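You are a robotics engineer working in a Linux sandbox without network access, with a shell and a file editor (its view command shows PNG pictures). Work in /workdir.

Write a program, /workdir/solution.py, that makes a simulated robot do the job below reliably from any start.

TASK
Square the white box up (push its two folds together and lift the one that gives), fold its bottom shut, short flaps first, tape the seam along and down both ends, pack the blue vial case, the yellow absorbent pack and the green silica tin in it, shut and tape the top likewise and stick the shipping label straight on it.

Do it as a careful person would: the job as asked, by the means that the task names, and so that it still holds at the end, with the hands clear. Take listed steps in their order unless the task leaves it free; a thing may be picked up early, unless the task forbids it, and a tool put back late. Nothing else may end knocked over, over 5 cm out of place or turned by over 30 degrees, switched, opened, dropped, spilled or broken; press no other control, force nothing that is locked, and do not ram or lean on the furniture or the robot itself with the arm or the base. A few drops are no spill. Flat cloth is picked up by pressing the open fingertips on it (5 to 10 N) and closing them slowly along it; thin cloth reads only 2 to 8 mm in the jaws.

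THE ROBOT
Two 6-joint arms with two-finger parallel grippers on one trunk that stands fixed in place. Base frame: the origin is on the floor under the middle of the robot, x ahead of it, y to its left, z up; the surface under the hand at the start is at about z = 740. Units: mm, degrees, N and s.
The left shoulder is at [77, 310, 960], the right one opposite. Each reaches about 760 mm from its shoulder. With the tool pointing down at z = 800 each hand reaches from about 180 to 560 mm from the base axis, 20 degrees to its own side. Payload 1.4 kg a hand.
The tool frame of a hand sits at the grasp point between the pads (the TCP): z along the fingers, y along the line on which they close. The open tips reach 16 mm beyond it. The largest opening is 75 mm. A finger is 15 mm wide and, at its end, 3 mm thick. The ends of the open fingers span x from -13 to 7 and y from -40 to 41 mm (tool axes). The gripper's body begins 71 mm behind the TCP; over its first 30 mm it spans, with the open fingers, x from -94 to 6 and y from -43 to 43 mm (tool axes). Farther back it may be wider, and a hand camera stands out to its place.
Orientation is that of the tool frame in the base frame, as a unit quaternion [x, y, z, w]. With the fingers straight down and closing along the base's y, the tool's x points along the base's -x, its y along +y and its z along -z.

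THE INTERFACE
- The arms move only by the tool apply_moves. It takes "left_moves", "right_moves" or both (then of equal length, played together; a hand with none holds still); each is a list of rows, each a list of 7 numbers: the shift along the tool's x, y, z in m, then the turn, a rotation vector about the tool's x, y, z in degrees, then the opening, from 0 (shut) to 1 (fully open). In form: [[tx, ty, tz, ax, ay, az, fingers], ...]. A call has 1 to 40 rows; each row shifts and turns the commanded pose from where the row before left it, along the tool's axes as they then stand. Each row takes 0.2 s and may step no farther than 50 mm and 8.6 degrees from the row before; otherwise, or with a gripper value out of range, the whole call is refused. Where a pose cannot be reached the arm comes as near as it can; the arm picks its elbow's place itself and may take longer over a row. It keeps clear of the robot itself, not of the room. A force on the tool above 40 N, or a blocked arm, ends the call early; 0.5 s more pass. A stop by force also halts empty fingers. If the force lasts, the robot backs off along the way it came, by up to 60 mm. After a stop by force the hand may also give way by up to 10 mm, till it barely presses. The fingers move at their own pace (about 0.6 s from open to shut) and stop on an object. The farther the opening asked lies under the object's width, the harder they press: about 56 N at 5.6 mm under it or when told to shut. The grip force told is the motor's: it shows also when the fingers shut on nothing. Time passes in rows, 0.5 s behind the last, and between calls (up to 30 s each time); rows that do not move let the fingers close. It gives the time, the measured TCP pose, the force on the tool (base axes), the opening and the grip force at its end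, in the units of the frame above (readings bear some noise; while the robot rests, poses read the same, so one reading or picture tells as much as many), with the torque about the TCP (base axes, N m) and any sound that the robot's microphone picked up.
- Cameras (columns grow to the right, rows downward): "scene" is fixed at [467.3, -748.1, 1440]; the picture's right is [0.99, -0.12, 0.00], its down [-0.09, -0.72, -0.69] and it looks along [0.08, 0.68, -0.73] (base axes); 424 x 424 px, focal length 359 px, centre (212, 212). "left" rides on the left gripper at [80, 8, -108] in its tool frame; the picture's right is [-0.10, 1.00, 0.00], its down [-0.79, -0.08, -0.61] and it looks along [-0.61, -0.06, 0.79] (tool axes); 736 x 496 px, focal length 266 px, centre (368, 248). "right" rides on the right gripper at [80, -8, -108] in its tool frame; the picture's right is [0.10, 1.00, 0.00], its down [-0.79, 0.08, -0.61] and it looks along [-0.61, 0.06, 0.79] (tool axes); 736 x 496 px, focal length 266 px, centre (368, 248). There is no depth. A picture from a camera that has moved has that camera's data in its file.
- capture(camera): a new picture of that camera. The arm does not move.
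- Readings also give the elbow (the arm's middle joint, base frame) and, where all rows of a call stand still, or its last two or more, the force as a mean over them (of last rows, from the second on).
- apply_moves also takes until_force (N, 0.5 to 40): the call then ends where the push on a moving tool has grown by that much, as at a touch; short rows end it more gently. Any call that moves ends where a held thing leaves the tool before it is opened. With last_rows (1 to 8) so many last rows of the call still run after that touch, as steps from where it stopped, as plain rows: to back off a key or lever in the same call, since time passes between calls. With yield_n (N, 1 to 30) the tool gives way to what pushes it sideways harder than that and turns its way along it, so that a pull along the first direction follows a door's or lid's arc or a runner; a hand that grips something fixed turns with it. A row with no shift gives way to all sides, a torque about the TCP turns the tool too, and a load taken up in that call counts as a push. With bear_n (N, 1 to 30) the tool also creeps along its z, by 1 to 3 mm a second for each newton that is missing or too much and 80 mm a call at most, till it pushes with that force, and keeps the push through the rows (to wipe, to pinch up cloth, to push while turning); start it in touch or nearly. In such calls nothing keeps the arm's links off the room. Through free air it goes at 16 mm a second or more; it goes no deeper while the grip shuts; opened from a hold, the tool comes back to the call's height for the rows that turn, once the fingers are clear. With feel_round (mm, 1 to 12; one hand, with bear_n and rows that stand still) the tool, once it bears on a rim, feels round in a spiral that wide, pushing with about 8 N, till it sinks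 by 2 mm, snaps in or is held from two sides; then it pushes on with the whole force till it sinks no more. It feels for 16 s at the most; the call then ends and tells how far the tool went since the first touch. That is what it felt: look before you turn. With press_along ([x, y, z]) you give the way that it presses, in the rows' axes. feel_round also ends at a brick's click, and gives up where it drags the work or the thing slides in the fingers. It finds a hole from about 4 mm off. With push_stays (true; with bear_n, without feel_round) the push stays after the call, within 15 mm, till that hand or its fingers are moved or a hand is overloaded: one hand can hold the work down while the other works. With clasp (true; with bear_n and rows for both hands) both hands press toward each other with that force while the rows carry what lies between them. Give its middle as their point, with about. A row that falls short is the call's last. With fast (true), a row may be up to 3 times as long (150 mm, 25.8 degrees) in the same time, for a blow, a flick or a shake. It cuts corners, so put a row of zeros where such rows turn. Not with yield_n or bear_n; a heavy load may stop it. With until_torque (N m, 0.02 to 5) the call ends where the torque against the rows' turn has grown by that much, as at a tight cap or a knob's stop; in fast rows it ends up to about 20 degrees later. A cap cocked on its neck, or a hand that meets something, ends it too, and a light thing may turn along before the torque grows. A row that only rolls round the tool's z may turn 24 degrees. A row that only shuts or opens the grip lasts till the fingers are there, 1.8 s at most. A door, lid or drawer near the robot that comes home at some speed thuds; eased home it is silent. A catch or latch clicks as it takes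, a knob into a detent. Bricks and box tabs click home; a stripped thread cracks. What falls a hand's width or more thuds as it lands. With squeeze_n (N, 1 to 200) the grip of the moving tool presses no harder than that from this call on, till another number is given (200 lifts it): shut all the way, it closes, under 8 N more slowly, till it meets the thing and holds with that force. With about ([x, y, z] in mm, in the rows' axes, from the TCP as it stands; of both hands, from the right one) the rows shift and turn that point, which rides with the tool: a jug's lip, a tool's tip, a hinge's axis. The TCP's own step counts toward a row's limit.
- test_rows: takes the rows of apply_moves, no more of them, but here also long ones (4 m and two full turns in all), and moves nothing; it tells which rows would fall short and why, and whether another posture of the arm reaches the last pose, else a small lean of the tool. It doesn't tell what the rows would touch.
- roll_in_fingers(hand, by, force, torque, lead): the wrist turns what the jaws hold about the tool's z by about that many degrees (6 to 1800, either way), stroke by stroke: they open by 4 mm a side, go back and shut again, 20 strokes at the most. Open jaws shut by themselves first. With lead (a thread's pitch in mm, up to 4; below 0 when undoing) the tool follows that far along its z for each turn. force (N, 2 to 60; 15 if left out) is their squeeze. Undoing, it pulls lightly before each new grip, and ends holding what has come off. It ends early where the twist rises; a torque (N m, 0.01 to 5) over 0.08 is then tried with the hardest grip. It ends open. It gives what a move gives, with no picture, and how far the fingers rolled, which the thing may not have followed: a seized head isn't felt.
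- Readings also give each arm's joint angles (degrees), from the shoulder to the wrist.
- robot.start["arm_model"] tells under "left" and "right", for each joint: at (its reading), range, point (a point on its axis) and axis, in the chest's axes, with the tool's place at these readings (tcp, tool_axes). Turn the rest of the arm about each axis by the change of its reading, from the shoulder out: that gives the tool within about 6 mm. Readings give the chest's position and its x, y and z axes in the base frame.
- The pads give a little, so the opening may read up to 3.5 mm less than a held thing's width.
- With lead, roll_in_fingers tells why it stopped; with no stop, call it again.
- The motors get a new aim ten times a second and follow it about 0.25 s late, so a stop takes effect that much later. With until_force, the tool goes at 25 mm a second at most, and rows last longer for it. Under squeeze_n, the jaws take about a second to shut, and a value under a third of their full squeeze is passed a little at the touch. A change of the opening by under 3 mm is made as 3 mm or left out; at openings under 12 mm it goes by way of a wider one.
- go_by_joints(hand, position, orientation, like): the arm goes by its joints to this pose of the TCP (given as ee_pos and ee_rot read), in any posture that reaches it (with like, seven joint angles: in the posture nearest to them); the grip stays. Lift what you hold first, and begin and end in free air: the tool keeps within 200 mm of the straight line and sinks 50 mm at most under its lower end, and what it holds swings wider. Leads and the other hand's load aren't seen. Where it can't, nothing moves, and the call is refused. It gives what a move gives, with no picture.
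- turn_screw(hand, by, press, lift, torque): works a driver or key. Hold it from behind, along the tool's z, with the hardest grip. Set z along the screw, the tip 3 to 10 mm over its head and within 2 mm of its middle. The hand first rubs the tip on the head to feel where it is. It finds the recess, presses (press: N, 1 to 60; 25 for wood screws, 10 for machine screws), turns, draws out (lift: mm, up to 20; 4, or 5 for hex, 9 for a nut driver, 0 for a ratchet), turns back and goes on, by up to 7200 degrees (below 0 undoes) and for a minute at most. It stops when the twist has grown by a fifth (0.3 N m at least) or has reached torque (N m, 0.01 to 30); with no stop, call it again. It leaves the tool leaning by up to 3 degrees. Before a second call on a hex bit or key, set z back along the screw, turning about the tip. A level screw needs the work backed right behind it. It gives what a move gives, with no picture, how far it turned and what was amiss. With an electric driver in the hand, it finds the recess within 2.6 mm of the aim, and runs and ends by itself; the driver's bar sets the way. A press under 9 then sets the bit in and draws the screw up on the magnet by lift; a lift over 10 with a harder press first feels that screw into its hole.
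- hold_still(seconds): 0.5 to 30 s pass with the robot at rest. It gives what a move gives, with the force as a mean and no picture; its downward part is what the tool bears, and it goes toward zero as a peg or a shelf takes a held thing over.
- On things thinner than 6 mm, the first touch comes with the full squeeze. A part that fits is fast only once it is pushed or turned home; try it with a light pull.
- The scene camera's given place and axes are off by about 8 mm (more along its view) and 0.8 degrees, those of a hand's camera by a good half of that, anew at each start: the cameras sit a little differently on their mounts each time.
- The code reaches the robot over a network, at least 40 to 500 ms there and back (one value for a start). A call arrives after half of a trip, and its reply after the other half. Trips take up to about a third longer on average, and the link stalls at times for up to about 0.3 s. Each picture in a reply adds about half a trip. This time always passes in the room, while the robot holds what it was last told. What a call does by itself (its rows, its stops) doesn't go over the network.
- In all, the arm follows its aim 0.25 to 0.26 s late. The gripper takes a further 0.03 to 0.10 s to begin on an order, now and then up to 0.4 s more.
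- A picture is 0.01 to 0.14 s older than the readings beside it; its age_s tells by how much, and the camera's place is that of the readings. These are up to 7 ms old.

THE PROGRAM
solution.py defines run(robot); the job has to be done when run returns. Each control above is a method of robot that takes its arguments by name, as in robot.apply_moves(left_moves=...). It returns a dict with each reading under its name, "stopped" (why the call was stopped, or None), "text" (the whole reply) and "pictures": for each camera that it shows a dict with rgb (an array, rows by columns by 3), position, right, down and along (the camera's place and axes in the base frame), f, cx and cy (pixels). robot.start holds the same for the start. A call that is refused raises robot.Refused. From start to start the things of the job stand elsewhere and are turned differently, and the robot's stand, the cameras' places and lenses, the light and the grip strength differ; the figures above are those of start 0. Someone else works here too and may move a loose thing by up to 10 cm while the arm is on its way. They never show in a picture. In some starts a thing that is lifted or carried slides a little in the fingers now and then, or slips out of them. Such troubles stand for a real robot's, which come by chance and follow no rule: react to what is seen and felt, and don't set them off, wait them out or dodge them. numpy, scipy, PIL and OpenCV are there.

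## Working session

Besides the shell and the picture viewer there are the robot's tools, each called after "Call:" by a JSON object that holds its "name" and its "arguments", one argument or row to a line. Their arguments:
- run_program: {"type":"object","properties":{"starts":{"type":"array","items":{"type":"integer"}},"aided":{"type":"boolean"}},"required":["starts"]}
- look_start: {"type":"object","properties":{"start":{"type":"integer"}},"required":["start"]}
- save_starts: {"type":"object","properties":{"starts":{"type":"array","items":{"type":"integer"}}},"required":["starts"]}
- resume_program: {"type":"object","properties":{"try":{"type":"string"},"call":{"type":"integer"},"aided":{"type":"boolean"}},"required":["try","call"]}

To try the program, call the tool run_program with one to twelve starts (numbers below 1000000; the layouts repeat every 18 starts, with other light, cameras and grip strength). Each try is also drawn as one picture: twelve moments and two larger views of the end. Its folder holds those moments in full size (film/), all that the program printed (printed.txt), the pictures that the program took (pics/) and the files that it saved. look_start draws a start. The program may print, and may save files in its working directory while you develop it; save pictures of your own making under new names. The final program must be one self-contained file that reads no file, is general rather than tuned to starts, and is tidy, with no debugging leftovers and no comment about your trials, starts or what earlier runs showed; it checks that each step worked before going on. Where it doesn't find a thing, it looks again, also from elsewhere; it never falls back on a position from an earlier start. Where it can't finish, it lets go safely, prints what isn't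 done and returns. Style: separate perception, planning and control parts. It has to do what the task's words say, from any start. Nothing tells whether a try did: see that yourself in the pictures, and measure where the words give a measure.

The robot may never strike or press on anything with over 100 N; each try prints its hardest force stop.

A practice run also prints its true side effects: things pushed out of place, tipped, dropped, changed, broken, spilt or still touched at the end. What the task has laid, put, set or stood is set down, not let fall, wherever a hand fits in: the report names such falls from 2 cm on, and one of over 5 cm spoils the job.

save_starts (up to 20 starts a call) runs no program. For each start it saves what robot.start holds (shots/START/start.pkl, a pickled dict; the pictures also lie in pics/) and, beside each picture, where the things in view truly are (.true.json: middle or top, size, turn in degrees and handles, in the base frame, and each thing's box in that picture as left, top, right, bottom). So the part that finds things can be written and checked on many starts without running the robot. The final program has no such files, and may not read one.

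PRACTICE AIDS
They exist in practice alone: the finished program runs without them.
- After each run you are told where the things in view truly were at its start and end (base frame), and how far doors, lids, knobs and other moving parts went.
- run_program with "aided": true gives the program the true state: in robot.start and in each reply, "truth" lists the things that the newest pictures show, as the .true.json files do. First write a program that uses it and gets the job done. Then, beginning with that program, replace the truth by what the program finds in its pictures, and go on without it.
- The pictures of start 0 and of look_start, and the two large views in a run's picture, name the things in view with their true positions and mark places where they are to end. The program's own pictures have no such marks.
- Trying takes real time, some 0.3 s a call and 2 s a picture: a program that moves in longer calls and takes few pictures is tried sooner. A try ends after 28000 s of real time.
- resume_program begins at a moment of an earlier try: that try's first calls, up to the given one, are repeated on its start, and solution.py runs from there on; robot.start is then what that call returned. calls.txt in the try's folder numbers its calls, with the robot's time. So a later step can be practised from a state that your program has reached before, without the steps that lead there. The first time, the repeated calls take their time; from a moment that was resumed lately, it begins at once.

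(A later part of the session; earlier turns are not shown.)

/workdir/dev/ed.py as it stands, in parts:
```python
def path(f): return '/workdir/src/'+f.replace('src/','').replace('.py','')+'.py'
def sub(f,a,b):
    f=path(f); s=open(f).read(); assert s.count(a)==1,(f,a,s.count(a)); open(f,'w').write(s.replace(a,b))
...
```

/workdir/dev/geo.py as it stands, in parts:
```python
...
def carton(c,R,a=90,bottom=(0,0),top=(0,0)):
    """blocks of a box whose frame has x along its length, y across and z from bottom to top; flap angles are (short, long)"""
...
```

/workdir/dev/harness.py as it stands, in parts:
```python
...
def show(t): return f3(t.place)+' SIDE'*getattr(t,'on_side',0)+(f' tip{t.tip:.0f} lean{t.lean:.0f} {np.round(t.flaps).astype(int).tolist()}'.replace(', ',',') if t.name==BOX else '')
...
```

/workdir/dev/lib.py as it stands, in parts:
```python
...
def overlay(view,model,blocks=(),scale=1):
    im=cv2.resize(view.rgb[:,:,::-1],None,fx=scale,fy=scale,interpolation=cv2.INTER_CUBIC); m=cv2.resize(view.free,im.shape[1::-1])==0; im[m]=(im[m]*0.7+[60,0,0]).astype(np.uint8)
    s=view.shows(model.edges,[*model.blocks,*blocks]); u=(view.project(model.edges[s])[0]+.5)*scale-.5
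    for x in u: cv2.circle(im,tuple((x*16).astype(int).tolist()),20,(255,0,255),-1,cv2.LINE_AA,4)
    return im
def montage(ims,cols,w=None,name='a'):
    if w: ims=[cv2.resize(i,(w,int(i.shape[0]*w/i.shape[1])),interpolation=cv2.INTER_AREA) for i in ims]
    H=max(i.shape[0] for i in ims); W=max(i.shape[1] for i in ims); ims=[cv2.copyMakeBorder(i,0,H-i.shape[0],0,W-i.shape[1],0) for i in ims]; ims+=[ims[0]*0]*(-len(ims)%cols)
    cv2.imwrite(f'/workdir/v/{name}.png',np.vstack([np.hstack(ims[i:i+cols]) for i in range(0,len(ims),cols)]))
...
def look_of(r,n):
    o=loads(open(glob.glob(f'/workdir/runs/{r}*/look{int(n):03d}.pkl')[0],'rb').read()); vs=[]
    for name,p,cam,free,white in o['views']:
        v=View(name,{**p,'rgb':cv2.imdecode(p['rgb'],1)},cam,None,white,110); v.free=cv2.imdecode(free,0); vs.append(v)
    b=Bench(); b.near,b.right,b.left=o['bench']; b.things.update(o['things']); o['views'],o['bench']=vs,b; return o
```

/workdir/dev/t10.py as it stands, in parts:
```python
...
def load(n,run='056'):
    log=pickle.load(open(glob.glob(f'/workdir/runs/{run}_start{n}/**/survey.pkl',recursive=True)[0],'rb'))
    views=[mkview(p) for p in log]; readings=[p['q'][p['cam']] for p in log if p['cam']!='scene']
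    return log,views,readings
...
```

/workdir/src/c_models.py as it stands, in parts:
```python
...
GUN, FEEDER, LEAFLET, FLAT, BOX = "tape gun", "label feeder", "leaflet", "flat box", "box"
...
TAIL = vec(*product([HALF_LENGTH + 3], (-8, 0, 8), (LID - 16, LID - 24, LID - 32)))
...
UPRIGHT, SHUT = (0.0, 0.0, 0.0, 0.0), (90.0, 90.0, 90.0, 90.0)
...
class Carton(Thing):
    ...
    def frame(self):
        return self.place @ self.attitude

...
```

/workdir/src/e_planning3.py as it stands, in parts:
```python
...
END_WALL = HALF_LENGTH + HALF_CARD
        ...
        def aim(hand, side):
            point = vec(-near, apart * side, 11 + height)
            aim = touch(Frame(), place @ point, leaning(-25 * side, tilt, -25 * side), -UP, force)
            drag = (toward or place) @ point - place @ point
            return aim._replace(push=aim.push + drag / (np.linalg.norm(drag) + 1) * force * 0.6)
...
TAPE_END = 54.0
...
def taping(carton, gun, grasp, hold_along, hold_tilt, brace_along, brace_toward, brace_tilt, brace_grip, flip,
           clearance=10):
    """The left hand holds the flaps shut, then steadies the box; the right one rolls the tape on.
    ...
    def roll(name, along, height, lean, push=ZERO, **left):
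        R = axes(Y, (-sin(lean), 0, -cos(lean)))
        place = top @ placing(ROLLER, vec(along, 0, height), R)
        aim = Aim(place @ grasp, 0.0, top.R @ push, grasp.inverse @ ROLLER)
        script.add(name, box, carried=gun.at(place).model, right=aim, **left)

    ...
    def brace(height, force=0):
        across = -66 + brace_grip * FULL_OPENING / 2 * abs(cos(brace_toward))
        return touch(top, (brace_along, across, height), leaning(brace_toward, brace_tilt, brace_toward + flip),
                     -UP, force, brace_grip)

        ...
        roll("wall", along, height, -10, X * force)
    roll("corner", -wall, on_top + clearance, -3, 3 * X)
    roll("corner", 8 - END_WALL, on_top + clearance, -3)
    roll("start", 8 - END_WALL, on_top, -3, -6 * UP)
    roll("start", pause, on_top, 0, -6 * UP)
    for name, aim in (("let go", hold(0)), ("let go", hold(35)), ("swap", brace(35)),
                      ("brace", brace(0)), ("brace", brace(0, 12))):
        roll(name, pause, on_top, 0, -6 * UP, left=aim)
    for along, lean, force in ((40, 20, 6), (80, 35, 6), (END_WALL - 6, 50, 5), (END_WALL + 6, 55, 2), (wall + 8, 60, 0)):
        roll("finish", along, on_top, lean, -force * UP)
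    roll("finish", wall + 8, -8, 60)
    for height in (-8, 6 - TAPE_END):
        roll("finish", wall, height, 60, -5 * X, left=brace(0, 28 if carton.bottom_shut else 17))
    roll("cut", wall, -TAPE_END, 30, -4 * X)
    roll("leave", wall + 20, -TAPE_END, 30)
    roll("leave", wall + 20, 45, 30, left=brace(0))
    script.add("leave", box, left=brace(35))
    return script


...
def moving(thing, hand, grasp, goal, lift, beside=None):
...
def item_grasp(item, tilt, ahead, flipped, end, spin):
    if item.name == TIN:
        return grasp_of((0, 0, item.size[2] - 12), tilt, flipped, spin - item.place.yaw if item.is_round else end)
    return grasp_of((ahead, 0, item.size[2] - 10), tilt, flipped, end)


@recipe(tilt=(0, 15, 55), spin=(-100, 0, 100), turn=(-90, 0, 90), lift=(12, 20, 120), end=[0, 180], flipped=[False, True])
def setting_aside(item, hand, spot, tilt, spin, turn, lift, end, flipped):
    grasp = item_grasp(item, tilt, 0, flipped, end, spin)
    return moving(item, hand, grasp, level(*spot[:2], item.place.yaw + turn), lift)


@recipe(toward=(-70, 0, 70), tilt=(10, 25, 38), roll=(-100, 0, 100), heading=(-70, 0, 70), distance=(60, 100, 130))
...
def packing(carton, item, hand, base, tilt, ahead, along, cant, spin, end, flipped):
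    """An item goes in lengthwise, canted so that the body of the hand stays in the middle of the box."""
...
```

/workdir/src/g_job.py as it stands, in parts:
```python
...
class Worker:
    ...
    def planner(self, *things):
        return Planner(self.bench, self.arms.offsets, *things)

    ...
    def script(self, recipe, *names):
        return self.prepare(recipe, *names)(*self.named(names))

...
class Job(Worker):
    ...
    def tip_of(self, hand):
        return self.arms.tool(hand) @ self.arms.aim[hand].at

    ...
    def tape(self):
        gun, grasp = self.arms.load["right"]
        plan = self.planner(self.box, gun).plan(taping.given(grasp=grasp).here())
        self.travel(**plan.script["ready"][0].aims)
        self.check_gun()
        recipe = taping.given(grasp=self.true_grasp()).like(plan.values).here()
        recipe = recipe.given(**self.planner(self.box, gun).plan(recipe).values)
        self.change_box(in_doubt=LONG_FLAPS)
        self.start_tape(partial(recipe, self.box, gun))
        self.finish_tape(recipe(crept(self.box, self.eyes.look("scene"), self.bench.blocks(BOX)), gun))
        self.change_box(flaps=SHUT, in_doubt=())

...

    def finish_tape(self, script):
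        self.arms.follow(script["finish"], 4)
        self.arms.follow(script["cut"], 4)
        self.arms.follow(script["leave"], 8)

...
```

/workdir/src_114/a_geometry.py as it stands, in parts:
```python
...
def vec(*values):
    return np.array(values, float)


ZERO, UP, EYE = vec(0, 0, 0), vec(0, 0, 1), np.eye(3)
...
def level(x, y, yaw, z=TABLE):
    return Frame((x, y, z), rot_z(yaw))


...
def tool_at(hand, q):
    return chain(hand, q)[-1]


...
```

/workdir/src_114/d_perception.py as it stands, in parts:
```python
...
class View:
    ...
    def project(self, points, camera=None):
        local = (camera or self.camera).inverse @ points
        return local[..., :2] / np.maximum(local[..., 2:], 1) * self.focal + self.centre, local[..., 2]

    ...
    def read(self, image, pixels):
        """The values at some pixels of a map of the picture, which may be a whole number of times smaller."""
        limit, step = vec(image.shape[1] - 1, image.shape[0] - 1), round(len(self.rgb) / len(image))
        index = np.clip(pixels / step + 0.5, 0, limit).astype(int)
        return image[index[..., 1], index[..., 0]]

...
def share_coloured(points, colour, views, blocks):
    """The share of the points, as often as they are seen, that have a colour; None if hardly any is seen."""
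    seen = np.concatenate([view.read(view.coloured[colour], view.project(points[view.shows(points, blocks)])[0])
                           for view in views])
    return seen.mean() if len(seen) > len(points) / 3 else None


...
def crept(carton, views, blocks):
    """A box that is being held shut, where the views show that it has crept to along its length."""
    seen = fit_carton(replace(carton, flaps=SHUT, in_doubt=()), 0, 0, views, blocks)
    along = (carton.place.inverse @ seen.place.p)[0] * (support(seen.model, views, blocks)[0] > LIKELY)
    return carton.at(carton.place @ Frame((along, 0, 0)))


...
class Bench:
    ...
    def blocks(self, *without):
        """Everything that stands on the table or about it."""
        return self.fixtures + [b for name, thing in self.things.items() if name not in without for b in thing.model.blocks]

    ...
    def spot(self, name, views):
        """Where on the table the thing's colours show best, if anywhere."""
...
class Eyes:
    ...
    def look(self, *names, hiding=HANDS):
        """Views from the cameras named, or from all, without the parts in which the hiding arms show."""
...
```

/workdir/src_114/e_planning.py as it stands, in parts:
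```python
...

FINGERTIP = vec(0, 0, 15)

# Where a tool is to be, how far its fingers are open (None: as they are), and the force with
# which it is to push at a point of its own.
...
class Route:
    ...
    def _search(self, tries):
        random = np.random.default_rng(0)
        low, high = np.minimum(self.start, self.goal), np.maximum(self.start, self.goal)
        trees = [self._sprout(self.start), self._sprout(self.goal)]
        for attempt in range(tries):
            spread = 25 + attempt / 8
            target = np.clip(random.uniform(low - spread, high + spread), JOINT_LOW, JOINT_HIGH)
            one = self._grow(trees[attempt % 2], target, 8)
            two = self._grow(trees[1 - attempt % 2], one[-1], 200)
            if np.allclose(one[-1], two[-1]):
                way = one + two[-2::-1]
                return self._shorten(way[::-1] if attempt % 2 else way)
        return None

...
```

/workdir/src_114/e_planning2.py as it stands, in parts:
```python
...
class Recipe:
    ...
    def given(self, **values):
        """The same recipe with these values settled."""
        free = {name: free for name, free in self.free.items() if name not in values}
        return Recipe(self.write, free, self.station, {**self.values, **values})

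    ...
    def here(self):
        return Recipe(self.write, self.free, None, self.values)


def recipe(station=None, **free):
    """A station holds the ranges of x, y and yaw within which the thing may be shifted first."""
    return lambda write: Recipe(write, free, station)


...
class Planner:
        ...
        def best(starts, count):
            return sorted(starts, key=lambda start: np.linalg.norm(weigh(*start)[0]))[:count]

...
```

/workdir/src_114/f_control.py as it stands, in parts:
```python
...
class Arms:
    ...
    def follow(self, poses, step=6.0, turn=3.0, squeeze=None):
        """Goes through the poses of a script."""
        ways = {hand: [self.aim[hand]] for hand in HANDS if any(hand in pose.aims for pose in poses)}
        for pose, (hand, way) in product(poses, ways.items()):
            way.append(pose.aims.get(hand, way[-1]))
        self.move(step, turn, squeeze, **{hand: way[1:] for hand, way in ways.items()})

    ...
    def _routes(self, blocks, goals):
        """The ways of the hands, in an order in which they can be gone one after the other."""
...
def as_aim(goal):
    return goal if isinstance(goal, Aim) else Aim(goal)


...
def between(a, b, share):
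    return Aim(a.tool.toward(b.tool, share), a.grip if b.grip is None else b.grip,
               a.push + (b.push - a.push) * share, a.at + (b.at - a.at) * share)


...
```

View /workdir/v/a.png

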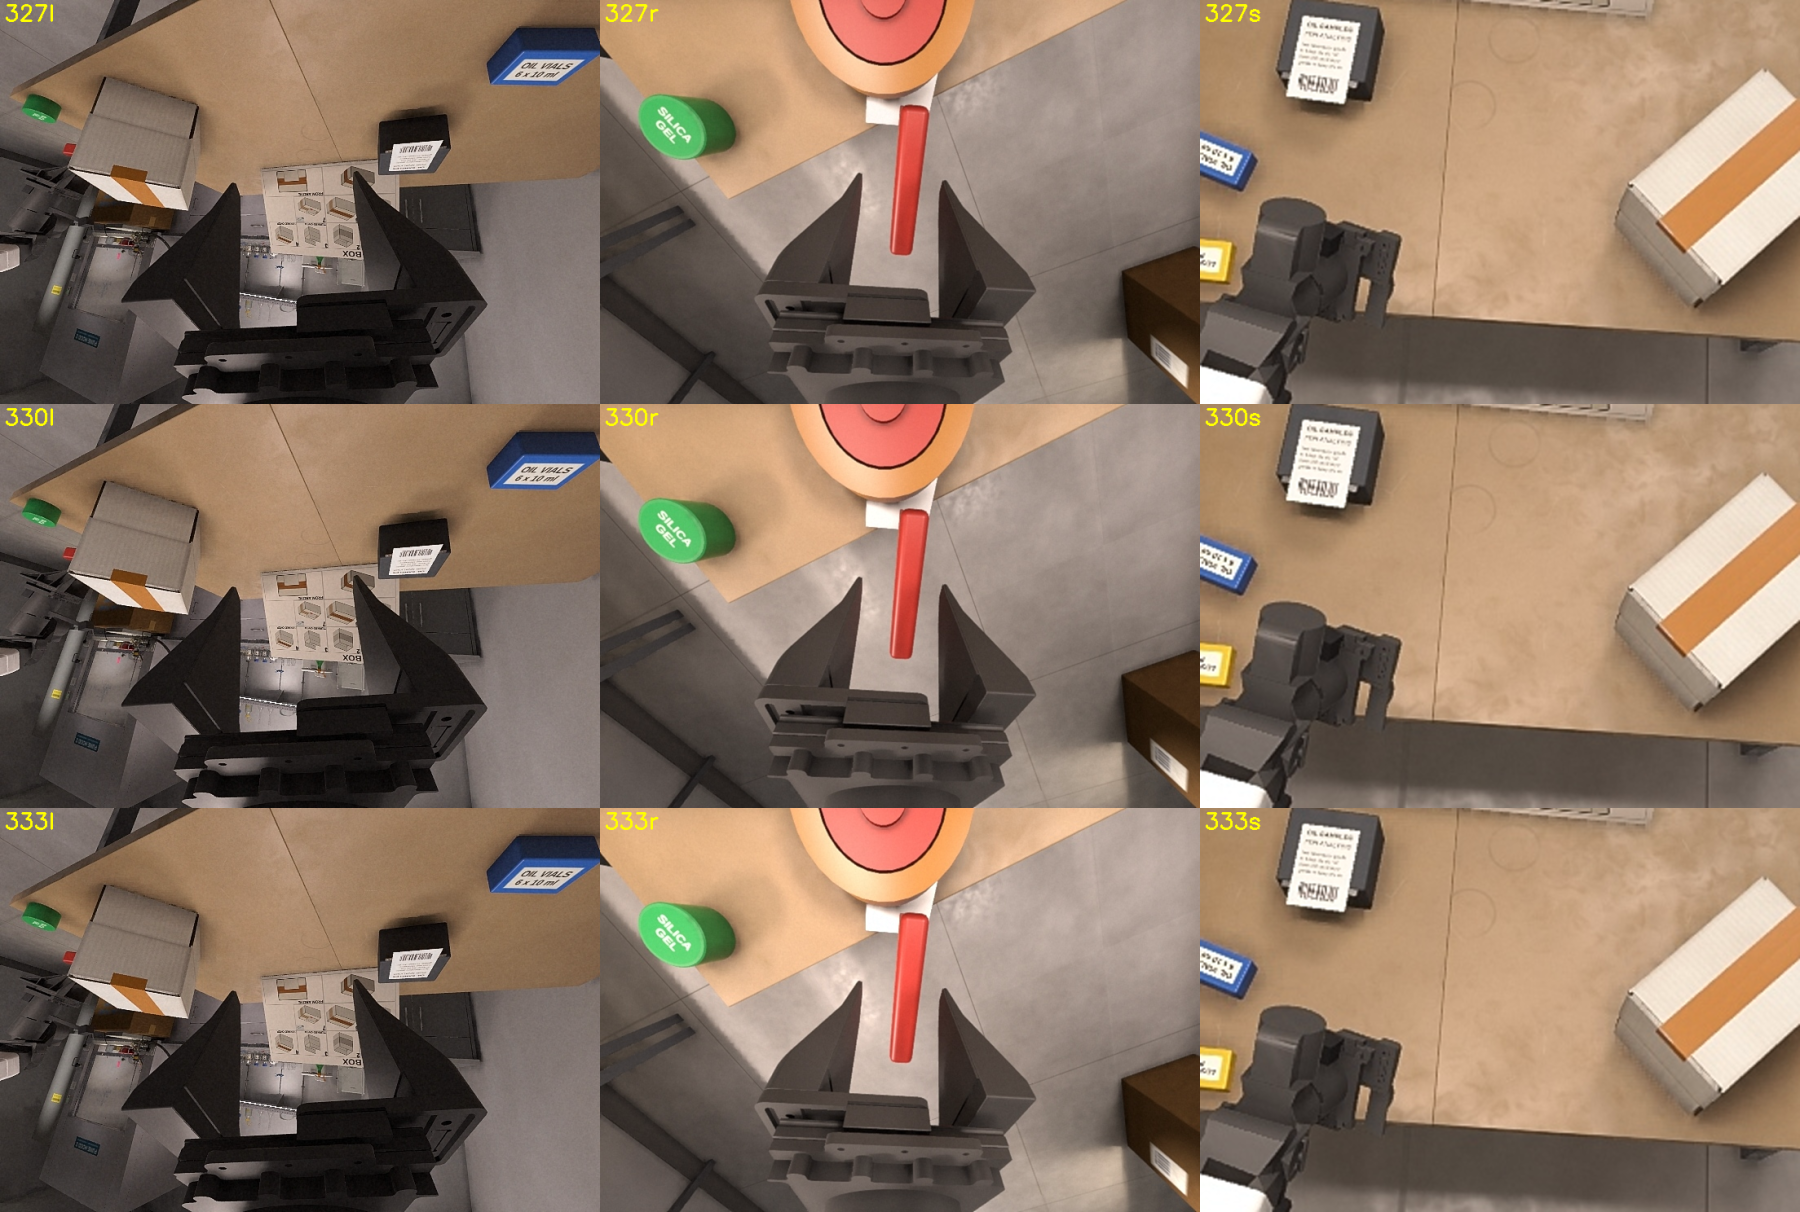

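```bash
cd /workdir; export OMP_NUM_THREADS=1; cat dev/ends.py; python dev/ends.py 122_start44 122_start45 122_start46 122_start47 122_start48 122_start49; grep -n "TAPE_END *=" -B2 -A3 src/*.py; sed -n '/^29[0-9] /p;/^3[01][0-9] /p' runs/122_start49/moves.txt | cut -c1-260
```

```text
"""ends.py RUN.. : rectified end walls and top from the looks after the top is taped"""
exec(open('/workdir/dev/lib.py').read())
ims=[]
for r in sys.argv[1:]:
    d=glob.glob(f'/workdir/runs/{r}*')[0]; best={}
    fs=sorted(glob.glob(d+'/look*.pkl'))
    for f in fs[-14:]:
        n=int(f[-7:-4]); o=look_of(r,n); B=o['things'].get(BOX)
        if not B or not B.bottom_shut or B.tip!=0 or min(B.flaps)<90: continue
        T=B.top
        faces={'a':[[-116,-78,0],[-116,78,0],[-116,78,-103],[-116,-78,-103]],'b':[[116,78,0],[116,-78,0],[116,-78,-103],[116,78,-103]],'t':[[-116,78,0],[116,78,0],[116,-78,0],[-116,-78,0]]}
        for k,c in faces.items():
            c=T@np.array(c,float); g=np.array([c[0]+(c[1]-c[0])*a+(c[3]-c[0])*b for a in (.3,.5,.7) for b in (.1,.3,.5,.7,.9)]); nrm=g.mean(0)-B.frame.p
            for v in o['views']:
                if (v.camera.p-c[0])@nrm>0 and v.shows(g,o['bench'].blocks(BOX)).mean()>0.7 and v.project(c)[1].min()>50:
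                    a=cv2.contourArea(v.project(c)[0].astype(np.float32))*(1+(k=='t')*10*(f==fs[-1]))
                    if a>best.get(k,(0,))[0]: best[k]=(a,v,c,n)
    for k in 'ab':
        if k not in best: ims.append(np.zeros((170,250,3),np.uint8)); continue
        a,v,c,n=best[k]; H=cv2.getPerspectiveTransform(v.project(c)[0].astype(np.float32),np.float32([[10,10],[240,10],[240,160],[10,160]]))
        im=cv2.warpPerspective(v.rgb[:,:,::-1].copy(),H,(250,170),flags=cv2.INTER_CUBIC); cv2.putText(im,f'{r[-8:]} {k} {n}{v.name[0]}',(4,14),0,0.45,(0,255,255),1); ims.append(im)
montage(ims,6)
src/e_planning3.py-178-FOLDING_STATION = ((380, 425, 470), (-170, -10, 130), (62, 90, 118))
src/e_planning3.py-179-TAPING_STATION = ((460, 497, 535), (-215, -178, -140), (130, 138, 146))
src/e_planning3.py:180:TAPE_END = 54.0
src/e_planning3.py-181-# A flap that has been folded by some angle springs back to about this share of it.
src/e_planning3.py-182-KEPT = 0.42
src/e_planning3.py-183-# The way along each flap's hinge to the robot, for a short flap, or to the left, for a long one.
290 prepare 1r | r at [494 -508 819] off [1.4 4.2 -0.5] 0d ask [0 0 0] push [-1 -1 3] F [-5 4 0] w 52.8 | l at [319 222 984] off [-2.6 -2.8 -1.3] 0d ask [0 0 0] push [-1 1 2] F [0 1 0] w 75.0
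291 pick_up 4r | r at [498 -501 790] off [1.2 4.1 1.1] 1d ask [0 0 0] push [0 -1 1] F [1 -1 1] w 52.8
294 pick_up 6r | r at [503 -491 747] off [1.1 4.6 1.1] 1d ask [0 0 0] push [0 -1 1] F [-3 2 1] w 52.8
295 pick_up 2r | r at [503 -491 747] off [2.2 4.5 0.1] 0d ask [0 0 0] push [-1 -1 2] F [-4 1 0] w 21.8
296 pick_up 6r | r at [503 -491 807] off [1.5 5.6 -3.4] 0d ask [0 0 0] push [-2 -1 11] F [1 -1 -4] w 21.8
298 tape 28r | r at [639 -324 1079] off [2.4 3.8 0.6] 1d ask [0 0 0] push [-3 -3 6] F [2 0 -4] w 21.8 | l at [412 -130 1018] off [-3.8 -4. -2. ] 1d ask [0 0 0] push [-1 2 2] F [1 -1 0] w 75.0
302 start_tape 1r | l at [409 -127 1014] off [-3.2 -3.8 -2. ] 1d ask [0 0 0] push [-1 2 2] F [0 1 0] w 75.0 | r at [599 -315 894] off [3.2 4.8 1.7] 0d ask [0 0 0] push [1 0 3] F [2 0 -3] w 21.8
303 start_tape 31r | l at [423 -141 919] off [-7.7 1. -12.3] 2d ask [0 0 -26] push [-3 4 -17] F [0 0 24] w 74.4
305 start_tape 44r | r at [556 -273 941] off [0.8 5.7 -0.6] 1d ask [0 0 0] push [0 -2 7] F [3 0 -3] w 21.8
306 start_tape 26r | r at [498 -216 931] off [2.9 1.4 -4.1] 1d ask [0 0 -6] push [-2 -3 4] F [3 -2 2] w 21.8
307 start_tape 14r | l at [423 -141 954] off [-3.8 -3.1 -2.2] 0d ask [0 0 0] push [-1 1 2] F [-2 3 -2] w 75.0 | r at [498 -216 931] off [2.6 1.6 -4.1] 1d ask [0 0 -6] push [-2 -3 4] F [3 -1 2] w 21.8
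308 start_tape 13r | l at [489 -131 960] off [-3.4 -2.4 -0.3] 1d ask [0 0 0] push [0 3 2] F [0 0 2] w 45.1
309 start_tape 9r | l at [489 -130 919] off [-5.5 -3.5 -2.3] 1d ask [0 0 -12] push [1 6 -10] F [-3 1 12] w 45.1 | r at [498 -216 931] off [1.3 2. -4.2] 1d ask [0 0 -6] push [-2 -3 3] F [1 -1 0] w 21.8
313 finish_tape 110r | l at [488 -129 919] off [-5.9 -2.3 -5.4] 1d ask [0 0 -17] push [0 7 -15] F [-2 1 16] w 45.1 | r at [390 -109 871] off [21.4 0.9 51.5] 8d ask [4 -4 0] push [-4 -3 -4] F [-7 5 10] w 21.8
314 finish_tape 25r | r at [390 -109 865] off [47. 18. 60.3] 11d ask [3 -3 0] push [-3 -4 -2] F [-4 2 4] w 21.8
315 finish_tape 21r | l at [488 -129 954] off [-5.1 -2.8 -5.3] 0d ask [0 0 0] push [0 8 2] F [0 0 -2] w 45.1 | r at [376 -95 964] off [4.8 4.4 4.8] 0d ask [0 0 0] push [-2 -1 6] F [-2 -3 -6] w 21.8
316 put_back 14r | l at [319 222 984] off [-2.7 -2.7 -0.6] 1d ask [0 0 0] push [0 0 0] F [2 -1 1] w 75.0
318 put_back 41r | r at [503 -491 807] off [2.6 5.2 1.1] 1d ask [0 0 0] push [0 1 7] F [-5 4 -4] w 21.8
319 put_down 12r | r at [503 -491 747] off [13.1 18.3 16.1] 6d ask [0 0 0] push [-3 -3 -1] F [-2 -2 2] w 21.8
```

View /workdir/v/a.png

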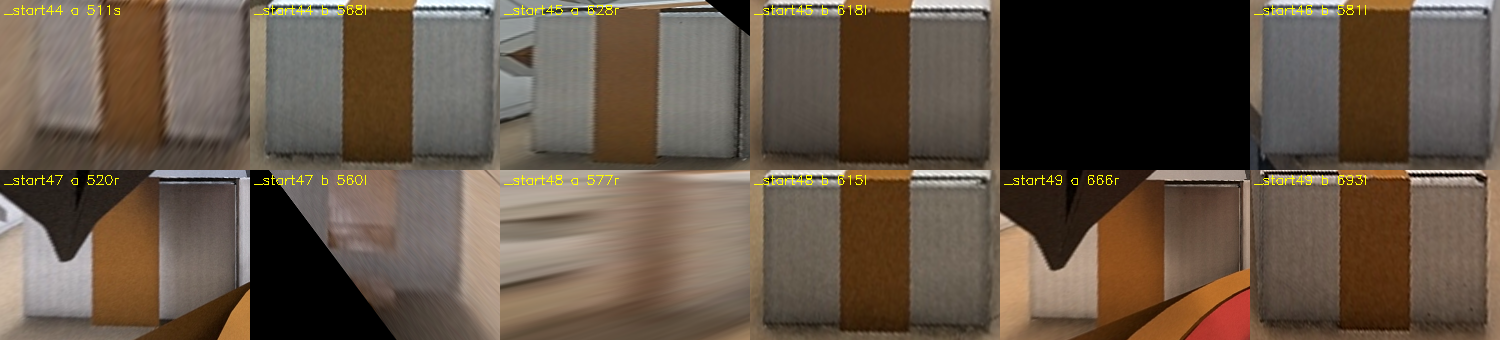

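```bash
cd /workdir; export OMP_NUM_THREADS=1; cp -r src src_122; cat > dev/t2.py <<'EOF'
import sys,re; sys.path.insert(0,'dev'); from lib import *
for r in sys.argv[1:]:
    L=open(f'runs/{r}/log.txt').read()
    ns=[int(n) for n in re.findall(r'\[(\d+)\] slide_in_jaws',L)]
    for n in ns[:1]+ns[-2:-1]:
        o=look_of(r,n); job=o['job']; b=job.bench
        if not job.arms.load['right']: continue
        gun,grasp=job.arms.load['right']
        plan=job.planner(job.box,gun).plan(taping.given(grasp=grasp).here())
        aims=plan.script['ready'][0].aims
        goals={h:between(job.arms.aim[h],as_aim(g),1.0) for h,g in aims.items()}
        routes=dict(job.arms._routes([*b.blocks(),b.table],goals))
        P=[tool_at('right',q)@grasp.inverse for q in routes['right']]
        print(r,n,'right edge',b.right,'box',show(job.box),len(P))
        print('   ',' '.join(f'({p.p[0]:.0f},{p.p[1]:.0f},{p.p[2]:.0f}|{np.degrees(np.arccos(p.R[2,2])):.0f})' for p in P[::2]))
EOF
python dev/t2.py 122_start44 122_start45 122_start46 122_start47 122_start49 122_start51; grep -n "GUN" src/c_models.py; grep -n "^HUB\|^HANDLE\|^ROLLER" src/*.py; tail -22 runs/122_start51/log.txt | cut -c1-200
```

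```text
122_start44 188 right edge -560 box (503,-161,138) tip0 lean2 [90,90,45,46] 18
    (536,-415,817|8) (565,-407,852|25) (593,-401,889|41) (623,-396,929|57) (655,-390,978|72) (686,-381,1040|86) (685,-358,1022|87) (687,-334,1009|88) (691,-307,1000|89)
122_start44 485 right edge -560 box (488,-175,133) tip0 lean0 [90,90,46,46] 22
    (541,-400,818|7) (556,-385,853|21) (570,-374,884|34) (585,-365,915|48) (604,-358,948|61) (626,-351,987|73) (633,-346,991|79) (644,-339,1000|84) (658,-330,1014|88) (668,-325,998|90) (668,-325,948|90)
122_start45 236 right edge -635 box (490,-174,138) tip0 lean2 [90,90,45,45] 18
    (540,-429,818|8) (564,-423,854|24) (587,-420,890|40) (612,-419,928|55) (639,-419,973|70) (668,-417,1028|84) (682,-398,1048|89) (682,-363,1025|89) (681,-325,1005|90)
122_start45 579 right edge -635 box (493,-170,131) tip0 lean0 [90,90,47,45] 21
    (545,-407,819|7) (560,-392,854|21) (574,-379,887|35) (590,-369,919|48) (609,-362,954|62) (631,-353,996|74) (639,-347,993|79) (649,-340,994|84) (660,-329,999|88) (668,-323,977|90) (666,-323,923|90)
122_start46 205 right edge -510 box (494,-158,138) tip0 lean1 [90,90,44,45] 19
    (533,-414,816|7) (556,-407,847|22) (578,-403,878|37) (602,-401,911|51) (628,-400,948|65) (657,-398,994|78) (686,-393,1052|90) (686,-361,1030|90) (685,-327,1012|90) (684,-290,996|90)
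122_start46 526 right edge -510 box (487,-183,136) tip0 lean0 [90,90,48,44] 19
    (536,-407,816|7) (553,-398,847|21) (569,-391,875|35) (587,-388,903|48) (609,-387,933|62) (635,-387,969|74) (663,-384,1016|85) (670,-366,982|87) (674,-345,951|88) (673,-320,923|90)
122_start47 212 right edge -465 box (489,-176,141) tip0 lean0 [90,90,45,44] 20
    (533,-407,817|8) (560,-398,852|23) (587,-391,888|39) (614,-384,927|54) (643,-376,973|68) (671,-367,1028|82) (670,-360,1020|84) (673,-353,1015|86) (680,-343,1013|89) (683,-314,1001|89)
122_start47 480 right edge -465 box (495,-176,136) tip0 lean0 [90,90,45,46] 18
    (527,-406,815|8) (549,-402,845|23) (570,-400,873|37) (594,-401,903|52) (622,-404,938|66) (653,-407,981|79) (685,-406,1036|91) (687,-373,989|90) (684,-335,944|90)
122_start49 297 right edge -460 box (478,-196,135) tip0 lean0 [90,90,46,46] 22
    (546,-403,823|10) (600,-391,884|31) (647,-367,966|51) (661,-352,1016|64) (653,-358,1019|69) (649,-370,1023|74) (648,-385,1028|79) (652,-401,1036|84) (660,-418,1048|89) (661,-388,1025|89) (661,-355,1005|90)
122_start49 626 right edge -460 box (499,-175,136) tip0 lean0 [90,90,46,46] 19
    (546,-388,816|7) (564,-382,845|21) (581,-380,872|35) (599,-381,899|49) (622,-385,930|62) (648,-389,966|74) (676,-392,1012|86) (692,-379,1014|90) (691,-349,967|90) (683,-314,923|90)
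122_start51 231 right edge -480 box (491,-172,142) tip0 lean1 [90,90,45,45] 20
    (525,-426,810|5) (530,-432,826|15) (536,-442,840|26) (542,-457,851|36) (552,-475,862|46) (567,-497,875|55) (591,-487,893|64) (624,-439,916|73) (654,-385,943|81) (681,-323,977|87)
83:GUN, FEEDER, LEAFLET, FLAT, BOX = "tape gun", "label feeder", "leaflet", "flat box", "box"
86:LOOSE = (*ITEM_SIZE, GUN, FEEDER)
95:           GUN: Holding(21, 0.7, 200, 4), LABEL: Holding(0, 0.45, 200, 0)}
122:    GUN: gun_model(),
src/c_models.py:89:ROLLER, ROLLER_RADIUS, HANDLE = vec(104.5, -59.5, 29), 12.0, vec(-125, -27.5, 29)
src/c_models.py:90:HUB, HUB_RADIUS = vec(0, 0, 54), 37.5
  [342] pe gun NOT FOUND, guess  T  0s
  [346] pe gun NOT FOUND, guess  T  0s
  [350] pe gun NOT FOUND, guess  T  0s
A try failed, as the tape gun is not to be seen.
== r350 call 350 t=622
  [360] box (490,-173,142) tip0 lean1 [90,90,45,45] T (492,-166,142) z866 tip180 wall89 bb46 rb88 fb47 lb88 1s
  [363] pe gun NOT FOUND, guess  T  0s
  [367] pe gun NOT FOUND, guess  T  0s
  [371] pe gun NOT FOUND, guess  T  0s
  [375] pe gun NOT FOUND, guess  T  0s
  [379] pe gun NOT FOUND, guess  T  0s
A try failed, as the tape gun is not to be seen.
== r379 call 379 t=649
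  [389] box (490,-173,142) tip0 lean1 [90,90,45,45] T (492,-166,142) z866 tip180 wall89 bb46 rb88 fb47 lb88 1s
  [392] pe gun NOT FOUND, guess  T  0s
  [396] pe gun NOT FOUND, guess  T  0s
  [400] pe gun NOT FOUND, guess  T  0s
  [404] pe gun NOT FOUND, guess  T  0s
  [408] pe gun NOT FOUND, guess  T  0s
A try failed, as the tape gun is not to be seen.
ERR Trouble('7 tries in a row failed') ['persist:2568']
== err call 408 t=677
```

```bash
cd /workdir; export OMP_NUM_THREADS=1; cat > dev/t.py <<'EOF'
from ed import *
# varied restarts
sub('e_planning2.py','''            random = np.random.default_rng(0)
            yield from best([(0.8 * random.uniform(low, high), choices[k % len(choices)])''','''            yield from best([(0.8 * RANDOM.uniform(low, high), choices[k % len(choices)])''')
sub('e_planning.py','''        random = np.random.default_rng(0)
        low, high''','''        low, high''')
sub('e_planning.py','np.clip(random.uniform(low - spread','np.clip(RANDOM.uniform(low - spread')
sub('e_planning.py','''FINGERTIP = vec(0, 0, 15)
''','''FINGERTIP = vec(0, 0, 15)
RANDOM = np.random.default_rng(0)
''')
# items are laid aside lengthwise
sub('e_planning3.py','''def setting_aside(item, hand, spot, tilt, spin, turn, lift, end, flipped):
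    grasp = item_grasp(item, tilt, 0, flipped, end, spin)
    return moving(item, hand, grasp, level(*spot[:2], item.place.yaw + turn), lift)''','''def setting_aside(item, hand, spot, tilt, spin, turn, lift, end, flipped):
    """An oblong item is best laid pointing ahead, as it is then easy to grip for packing."""
    grasp = item_grasp(item, tilt, 0, flipped, end, spin)
    yaw = item.place.yaw if item.is_round else 180 * round(item.place.yaw / 180)
    return moving(item, hand, grasp, level(*spot[:2], yaw + turn), lift)''')
# the far corner
sub('e_planning3.py','''    for along, lean, force in ((40, 20, 6), (80, 35, 6), (END_WALL - 6, 50, 5), (END_WALL + 6, 55, 2), (wall + 8, 60, 0)):
        roll("finish", along, on_top, lean, -force * UP)
    roll("finish", wall + 8, -8, 60)
    for height in (-8, 6 - TAPE_END):
        roll("finish", wall, height, 60, -5 * X, left=brace(0, 28 if carton.bottom_shut else 17))
''','''    for along, lean, force in ((40, 20, 6), (80, 35, 6), (END_WALL - 6, 50, 5), (END_WALL + 6, 55, 2)):
        roll("finish", along, on_top, lean, -force * UP)
    for height in (on_top, -8):
        roll("down", wall + clearance - 2, height, 60)
    for height in (-8, 6 - TAPE_END):
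        roll("down", wall, height, 60, -5 * X, left=brace(0, 28 if carton.bottom_shut else 17))
''')
sub('e_planning3.py','''    roll("leave", wall + 20, -TAPE_END, 30)
    roll("leave", wall + 20, 45, 30, left=brace(0))''','''    roll("leave", wall + clearance + 10, -TAPE_END, 30)
    roll("leave", wall + clearance + 10, 45, 30, left=brace(0))''')
sub('g_job.py','''        self.finish_tape(recipe(crept(self.box, self.eyes.look("scene"), self.bench.blocks(BOX)), gun))''','''        self.finish_tape(partial(recipe, crept(self.box, self.eyes.look("scene"), self.bench.blocks(BOX)), gun))''')
sub('g_job.py','''    def finish_tape(self, script):
        self.arms.follow(script["finish"], 4)
        self.arms.follow(script["cut"], 4)
''','''    def finish_tape(self, script_of):
        """Runs the tape along the rest of the seam and down the second end wall, and cuts it off."""
        script = script_of()
        self.arms.follow(script["finish"] + script["down"], 4)
        for clearance in (24, 38):
            if (self.tip_of("right") - script["down"][-1].aims["right"].point)[2] > 35:
                script = script_of(clearance=clearance)
                self.arms.follow(script["down"], 4)
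        self.arms.follow(script["cut"], 4)
''')
EOF
cat dev/ed.py; grep -h finish_tape runs/1[012]*/moves.txt | grep -E " 1[01][0-9]r" | sed 's/.*| r at//' | awk '{print}' | sed 's/.*off \[//; s/\].*d ask.*//' | awk '{print int($3)}' | sort -n | uniq -c | tr '\n' ' '
```

```text
def path(f): return '/workdir/src/'+f.replace('src/','').replace('.py','')+'.py'
def sub(f,a,b):
    f=path(f); s=open(f).read(); assert s.count(a)==1,(f,a,s.count(a)); open(f,'w').write(s.replace(a,b))
def cut(f,a,b,new):
    f=path(f); s=open(f).read(); assert s.count(a)==1,(f,a,s.count(a)); i=s.index(a); j=s.index(b,i) if b else len(s); open(f,'w').write(s[:i]+new+s[j:])
      1 -4       7 0       6 1       9 2       2 3       3 4       2 5       1 6       1 51       1 52 
```

```bash
cd /workdir; grep -H finish_tape runs/1[012]*/moves.txt | grep -E " 1[01][0-9]r" | sed 's/moves.txt:\([0-9]*\).*| r at/ \1/; s/\[[^]]*\] off//; s/d ask.*//' | tr '\n' ';'
```

```text
runs/111_start37/ 216  [1.5 -1.9 3.4] 1;runs/112_start37/ 216  [0.5 -2.8 2.3] 1;runs/113_start37/ 215  [0.3 -2.6 2.4] 1;runs/114_start23/ 246  [-0.3 -4.3 0.7] 1;runs/114_start23/ 551  [0.2 0.4 2.1] 0;runs/114_start26/ 208  [-0.4 -5.4 0.7] 0;runs/114_start37/ 292  [0.5 -1.8 1.4] 1;runs/114_start37/ 585  [-0.9 -0.6 1.7] 0;runs/114_start39/ 232  [-1.1 -4.5 2.7] 1;runs/114_start39/ 504  [-1.6 -4.9 0.9] 1;runs/114_start40/ 219  [1.3 -1.2 2.3] 1;runs/114_start40/ 550  [0.6 4.2 1.1] 1;runs/114_start41/ 304  [-0.6 4.4 -4.3] 1;runs/114_start41/ 602  [0.6 1.3 2.3] 1;runs/114_start42/ 257  [0.1 -3.9 0.8] 1;runs/114_start42/ 665  [2.2 2.8 0. ] 1;runs/114_start43/ 236  [1.3 0.5 -0.7] 1;runs/114_start43/ 542  [1.9 -0.8 3.4] 1;runs/121_start26/ 562  [-0. 0.9 0.3] 0;runs/122_start44/ 204  [1.2 -4.4 2.6] 1;runs/122_start44/ 501  [0.2 2.7 1.6] 1;runs/122_start45/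 252  [-3.5 -1.7 1. ] 1;runs/122_start45/ 595  [0.9 5.3 1.8] 1;runs/122_start46/ 221  [0.9 -1.9 2.5] 1;runs/122_start46/ 542  [1.5 -1.4 4.4] 1;runs/122_start47/ 228  [18.6 2.4 52.7] 8;runs/122_start47/ 496  [-0.9 0.4 5.6] 1;runs/122_start48/ 222  [-0.1 -5.8 5.6] 2;runs/122_start48/ 544  [-0.4 -2.4 2.7] 0;runs/122_start49/ 313  [21.4 0.9 51.5] 8;runs/122_start49/ 371  [1.4 -5.5 4.2] 2;runs/122_start49/ 642  [2.1 -3.8 4.5] 1;runs/122_start50/ 226  [-1.5 -3.9 6.3] 2;
```

```bash
cd /workdir; export OMP_NUM_THREADS=1; sed -n '/^2[0-3][0-9] /p' runs/122_start47/moves.txt | cut -c1-260; grep -E "^ +\[2[0-4][0-9]\]" runs/122_start47/log.txt; ls runs/122_start47/look2[0-4]*
```

```text
201 prepare 28r | r at [494 -513 819] off [-1.5 0.8 2.8] 1d ask [0 0 0] push [1 1 -3] F [-5 5 0] w 52.9 | l at [319 222 984] off [-0.9 -0.6 -0.8] 0d ask [0 0 0] push [-1 1 1] F [1 0 0] w 74.9
205 prepare 1r | r at [493 -513 819] off [-0.8 0.5 3.3] 1d ask [0 0 0] push [1 1 -3] F [-4 3 0] w 52.9 | l at [319 222 984] off [-0.9 -0.6 -0.8] 0d ask [0 0 0] push [-1 1 1] F [0 -1 0] w 74.9
206 pick_up 3r | r at [497 -506 790] off [-2.3 1.4 2.2] 1d ask [0 0 0] push [1 1 -2] F [-5 4 0] w 52.9
209 pick_up 6r | r at [502 -496 747] off [-2.1 1.3 3.3] 0d ask [0 0 0] push [1 2 -3] F [0 0 2] w 52.9
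210 pick_up 2r | r at [502 -496 747] off [-0.1 0.7 2.7] 0d ask [0 0 0] push [1 1 -2] F [-3 2 0] w 22.0
211 pick_up 6r | r at [502 -496 807] off [-0.6 2.5 0.9] 0d ask [0 0 0] push [0 2 5] F [-3 2 -5] w 22.0
213 tape 31r | r at [661 -288 1079] off [0.1 0.7 0.6] 1d ask [0 0 0] push [0 0 4] F [-4 2 -7] w 22.0 | l at [421 -120 1018] off [-1.3 -1.2 -0.8] 0d ask [0 0 0] push [-1 1 1] F [-2 3 -3] w 74.9
217 start_tape 1r | l at [420 -118 1014] off [-1.2 -1.7 -1.2] 1d ask [0 0 0] push [-1 1 1] F [-5 6 -4] w 74.9 | r at [617 -283 894] off [0.4 1. 2.4] 0d ask [0 0 0] push [2 1 2] F [-6 1 -7] w 22.0
218 start_tape 31r | l at [436 -131 919] off [-5.9 0.7 -10.2] 2d ask [0 0 -26] push [-2 3 -19] F [1 0 24] w 74.2
220 start_tape 44r | r at [571 -245 941] off [-2.6 3.3 2.1] 1d ask [0 0 0] push [2 1 3] F [2 -1 -2] w 22.0
221 start_tape 26r | r at [509 -193 931] off [5.4 -3. 2.2] 1d ask [0 0 -6] push [2 2 -3] F [4 -1 2] w 22.0
222 start_tape 14r | l at [436 -131 954] off [-2.3 -2.1 1. ] 0d ask [0 0 0] push [0 0 -1] F [-3 5 -2] w 74.9 | r at [509 -193 931] off [5.3 -2.5 2.5] 1d ask [0 0 -6] push [2 2 -3] F [3 -2 3] w 22.0
223 start_tape 12r | l at [492 -109 960] off [-2.2 -0. -0.7] 1d ask [0 0 0] push [-1 2 0] F [-6 3 -1] w 47.5
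224 start_tape 9r | l at [493 -107 919] off [-4.9 -2.9 -0.5] 2d ask [0 0 -12] push [0 5 -12] F [1 0 14] w 47.5 | r at [509 -193 931] off [4.4 -2.5 2.4] 1d ask [0 0 -6] push [2 2 -4] F [2 0 2] w 22.0
228 finish_tape 109r | l at [490 -105 919] off [-5.4 -3. -1.6] 2d ask [0 0 -17] push [1 5 -16] F [-1 1 18] w 47.5 | r at [391 -93 871] off [18.6 2.4 52.7] 8d ask [4 -3 0] push [4 -3 -6] F [-9 5 10] w 22.0
229 finish_tape 25r | r at [391 -93 865] off [43.5 22. 64.9] 12d ask [3 -3 0] push [8 -1 -9] F [-5 1 3] w 22.0
230 finish_tape 21r | l at [490 -105 954] off [-2.8 -1.8 0.5] 0d ask [0 0 0] push [-1 2 0] F [-6 2 -2] w 47.5 | r at [376 -80 964] off [0.2 4.1 6.8] 1d ask [0 0 0] push [6 2 -2] F [0 -2 -6] w 22.0
231 put_back 14r | l at [319 222 984] off [-3.5 -0.9 -2. ] 1d ask [0 0 0] push [0 1 2] F [2 -2 2] w 74.9
233 put_back 44r | r at [502 -496 807] off [-1.8 0.8 3.9] 1d ask [0 0 0] push [2 4 1] F [-1 0 -3] w 22.0
234 put_down 12r | r at [502 -496 747] off [-2.2 0.1 3.9] 1d ask [0 0 0] push [2 4 1] F [0 -1 -3] w 22.0
235 put_down 2r | r at [502 -496 747] off [-0.9 2. 2.3] 0d ask [0 0 0] push [1 1 -2] F [2 -3 -1] w 52.9
236 put_down 7r | r at [493 -513 819] off [-0.8 3.1 -0.6] 0d ask [0 0 0] push [-1 -1 2] F [0 0 0] w 52.9
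  [200] box (489,-176,141) tip0 lean0 [90,90,45,44] T (484,-186,137) z866 tip180 wall89 fb47 lb87 bb46 rb87 2s
  [204] pe gun (518,-411,61) T (508,-421,60) z769 0s
  [208] pe gun (518,-410,61) T (508,-421,60) z769 0s
  [212] slide_in_jaws 1.370277887849128
  [214] slide_in_jaws 1.309903795024449
  [216] box (490,-177,140) tip0 lean0 [90,90,45,44] T (484,-186,137) z866 tip180 wall89 fb47 lb87 bb46 rb87 0s
  [216] fit_across -1
  [219] heard rip, rip stopped None
  [221] heard rip, rip, rip, rip stopped None
  [226] heard rip, rip, rip, rip stopped None
  [227] heard rip, rip, rip stopped None
  [228] heard rip stopped None
  [232] heard snap stopped None
  [239] pe gun (513,-411,61) T (505,-420,59) z769 0s
  [242] box (492,-178,140) tip0 lean0 [90,90,90,90] T (486,-187,138) z866 tip180 wall91 fb90 lb90 bb90 1s
runs/122_start47/look200.pkl
runs/122_start47/look204.pkl
runs/122_start47/look208.pkl
runs/122_start47/look212.pkl
runs/122_start47/look214.pkl
runs/122_start47/look215.pkl
runs/122_start47/look216.pkl
runs/122_start47/look225.pkl
runs/122_start47/look239.pkl
runs/122_start47/look242.pkl
runs/122_start47/look245.pkl
runs/122_start47/look248.pkl
```

```bash
cd /workdir; export OMP_NUM_THREADS=1; cat > dev/t3.py <<'EOF'
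import sys,re; sys.path.insert(0,'dev'); from lib import *
ims=[]
for r,n,m in (('122_start47',242,225),('122_start49',327,310),('122_start46',235,218)):
    o=look_of(r,n); B=o['things'][BOX]; T=B.top; v=o['views'][0]
    c=T@np.array([[116,78,0],[116,-78,0],[116,-78,-103],[116,78,-103]],float)
    H=cv2.getPerspectiveTransform(v.project(c)[0].astype(np.float32),np.float32([[20,40],[488,40],[488,349],[20,349]]))
    ims.append(cv2.warpPerspective(v.rgb[:,:,::-1].copy(),H,(510,380),flags=cv2.INTER_CUBIC))
    print(r,share_coloured(B.frame@TAIL,'orange',o['views'],o['bench'].blocks()))
    o=look_of(r,m); v=o['views'][0]; b=o['things'][BOX]; c=crept(b,o['views'],o['bench'].blocks(BOX)); print(show(b),show(c),show(B))
    im=overlay(v,replace(c,flaps=SHUT).model,scale=4); u=v.project(b.frame.p[None])[0][0]*4
    ims.append(im[int(u[1])-230:int(u[1])+150,int(u[0])-255:int(u[0])+255])
montage(ims,2)
EOF
python dev/t3.py; grep -n "^def crept" -A16 src/d_perception.py
```

```text
122_start47 0.23076923076923078
(490,-177,140) tip0 lean0 [90,90,45,44] (488,-175,140) tip0 lean0 [90,90,45,44] (490,-177,140) tip0 lean0 [90,90,90,90]
122_start49 0.16666666666666666
(481,-198,135) tip0 lean1 [90,90,46,46] (480,-198,135) tip0 lean1 [90,90,46,46] (481,-198,135) tip0 lean1 [90,90,90,90]
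301:def crept(carton, views, blocks):
302-    """A box that is being held shut, where the views show that it has crept to along its length."""
303-    seen = fit_carton(replace(carton, flaps=SHUT, in_doubt=()), 0, 0, views, blocks)
304-    along = (carton.place.inverse @ seen.place.p)[0] * (support(seen.model, views, blocks)[0] > LIKELY)
305-    return carton.at(carton.place @ Frame((along, 0, 0)))
306-
307-
308-def fit_across(model, direction, views, blocks):
309-    """How far in a direction a model has to be shifted to suit the views, if it does so anywhere near."""
310-    shifted = {shift: model.at(Frame(direction * shift)) for shift in range(-22, 23)}
311-    best = max(shifted, key=lambda shift: agreement(shifted[shift], views, blocks, 2))
312-    return best if support(shifted[best], views, blocks)[0] > LIKELY else None
313-
314-
315-def slide_in_jaws(hub, view):
316-    """How far the red hub of the tape gun is seen to lie from the frame in which it is expected."""
317-    patches = cv2.findContours(view.coloured["red"].astype(np.uint8), cv2.RETR_EXTERNAL, cv2.CHAIN_APPROX_NONE)[0]Traceback (most recent call last):
  File "/workdir/dev/t3.py", line 4, in <module>
    o=look_of(r,n); B=o['things'][BOX]; T=B.top; v=o['views'][0]
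  File "/workdir/dev/lib.py", line 35, in look_of
    o=loads(open(glob.glob(f'/workdir/runs/{r}*/look{int(n):03d}.pkl')[0],'rb').read()); vs=[]
                 ~~~~~~~~~~~~~~~~~~~~~~~~~~~~~~~~~~~~~~~~~~~~~~~~~~~~~^^^
IndexError: list index out of range
```

View /workdir/v/a.png

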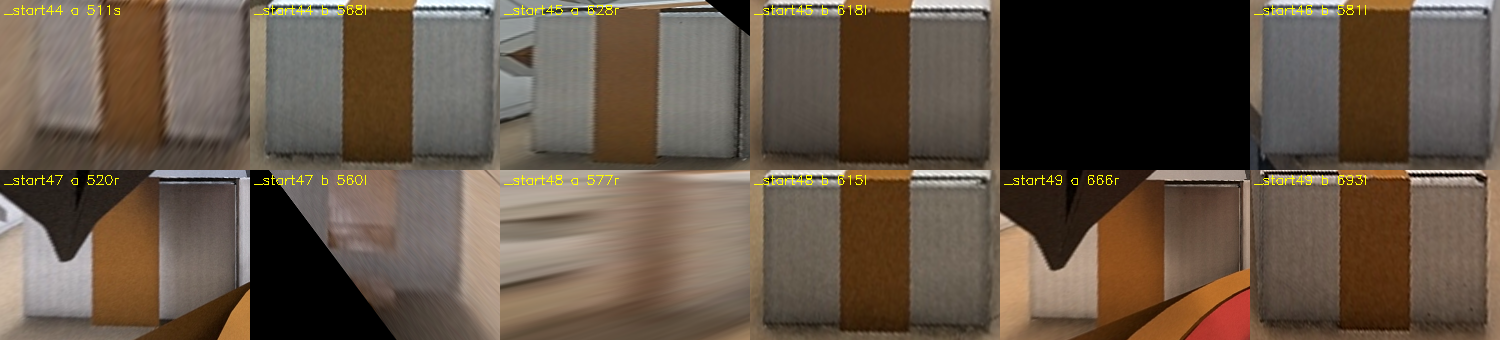

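```bash
cd /workdir; export OMP_NUM_THREADS=1; ls runs/122_start46/look2[1-4]*; sed -i "s/,('122_start46',235,218))/,('122_start46',236,218))/" dev/t3.py; python dev/t3.py
```

```text
runs/122_start46/look218.pkl
runs/122_start46/look231.pkl
runs/122_start46/look234.pkl
runs/122_start46/look237.pkl
runs/122_start46/look240.pkl
runs/122_start46/look244.pkl
122_start47 0.23076923076923078
(490,-177,140) tip0 lean0 [90,90,45,44] (488,-175,140) tip0 lean0 [90,90,45,44] (490,-177,140) tip0 lean0 [90,90,90,90]
122_start49 0.16666666666666666
(481,-198,135) tip0 lean1 [90,90,46,46] (480,-198,135) tip0 lean1 [90,90,46,46] (481,-198,135) tip0 lean1 [90,90,90,90]Traceback (most recent call last):
  File "/workdir/dev/t3.py", line 4, in <module>
    o=look_of(r,n); B=o['things'][BOX]; T=B.top; v=o['views'][0]
  File "/workdir/dev/lib.py", line 35, in look_of
    o=loads(open(glob.glob(f'/workdir/runs/{r}*/look{int(n):03d}.pkl')[0],'rb').read()); vs=[]
                 ~~~~~~~~~~~~~~~~~~~~~~~~~~~~~~~~~~~~~~~~~~~~~~~~~~~~~^^^
IndexError: list index out of range
```

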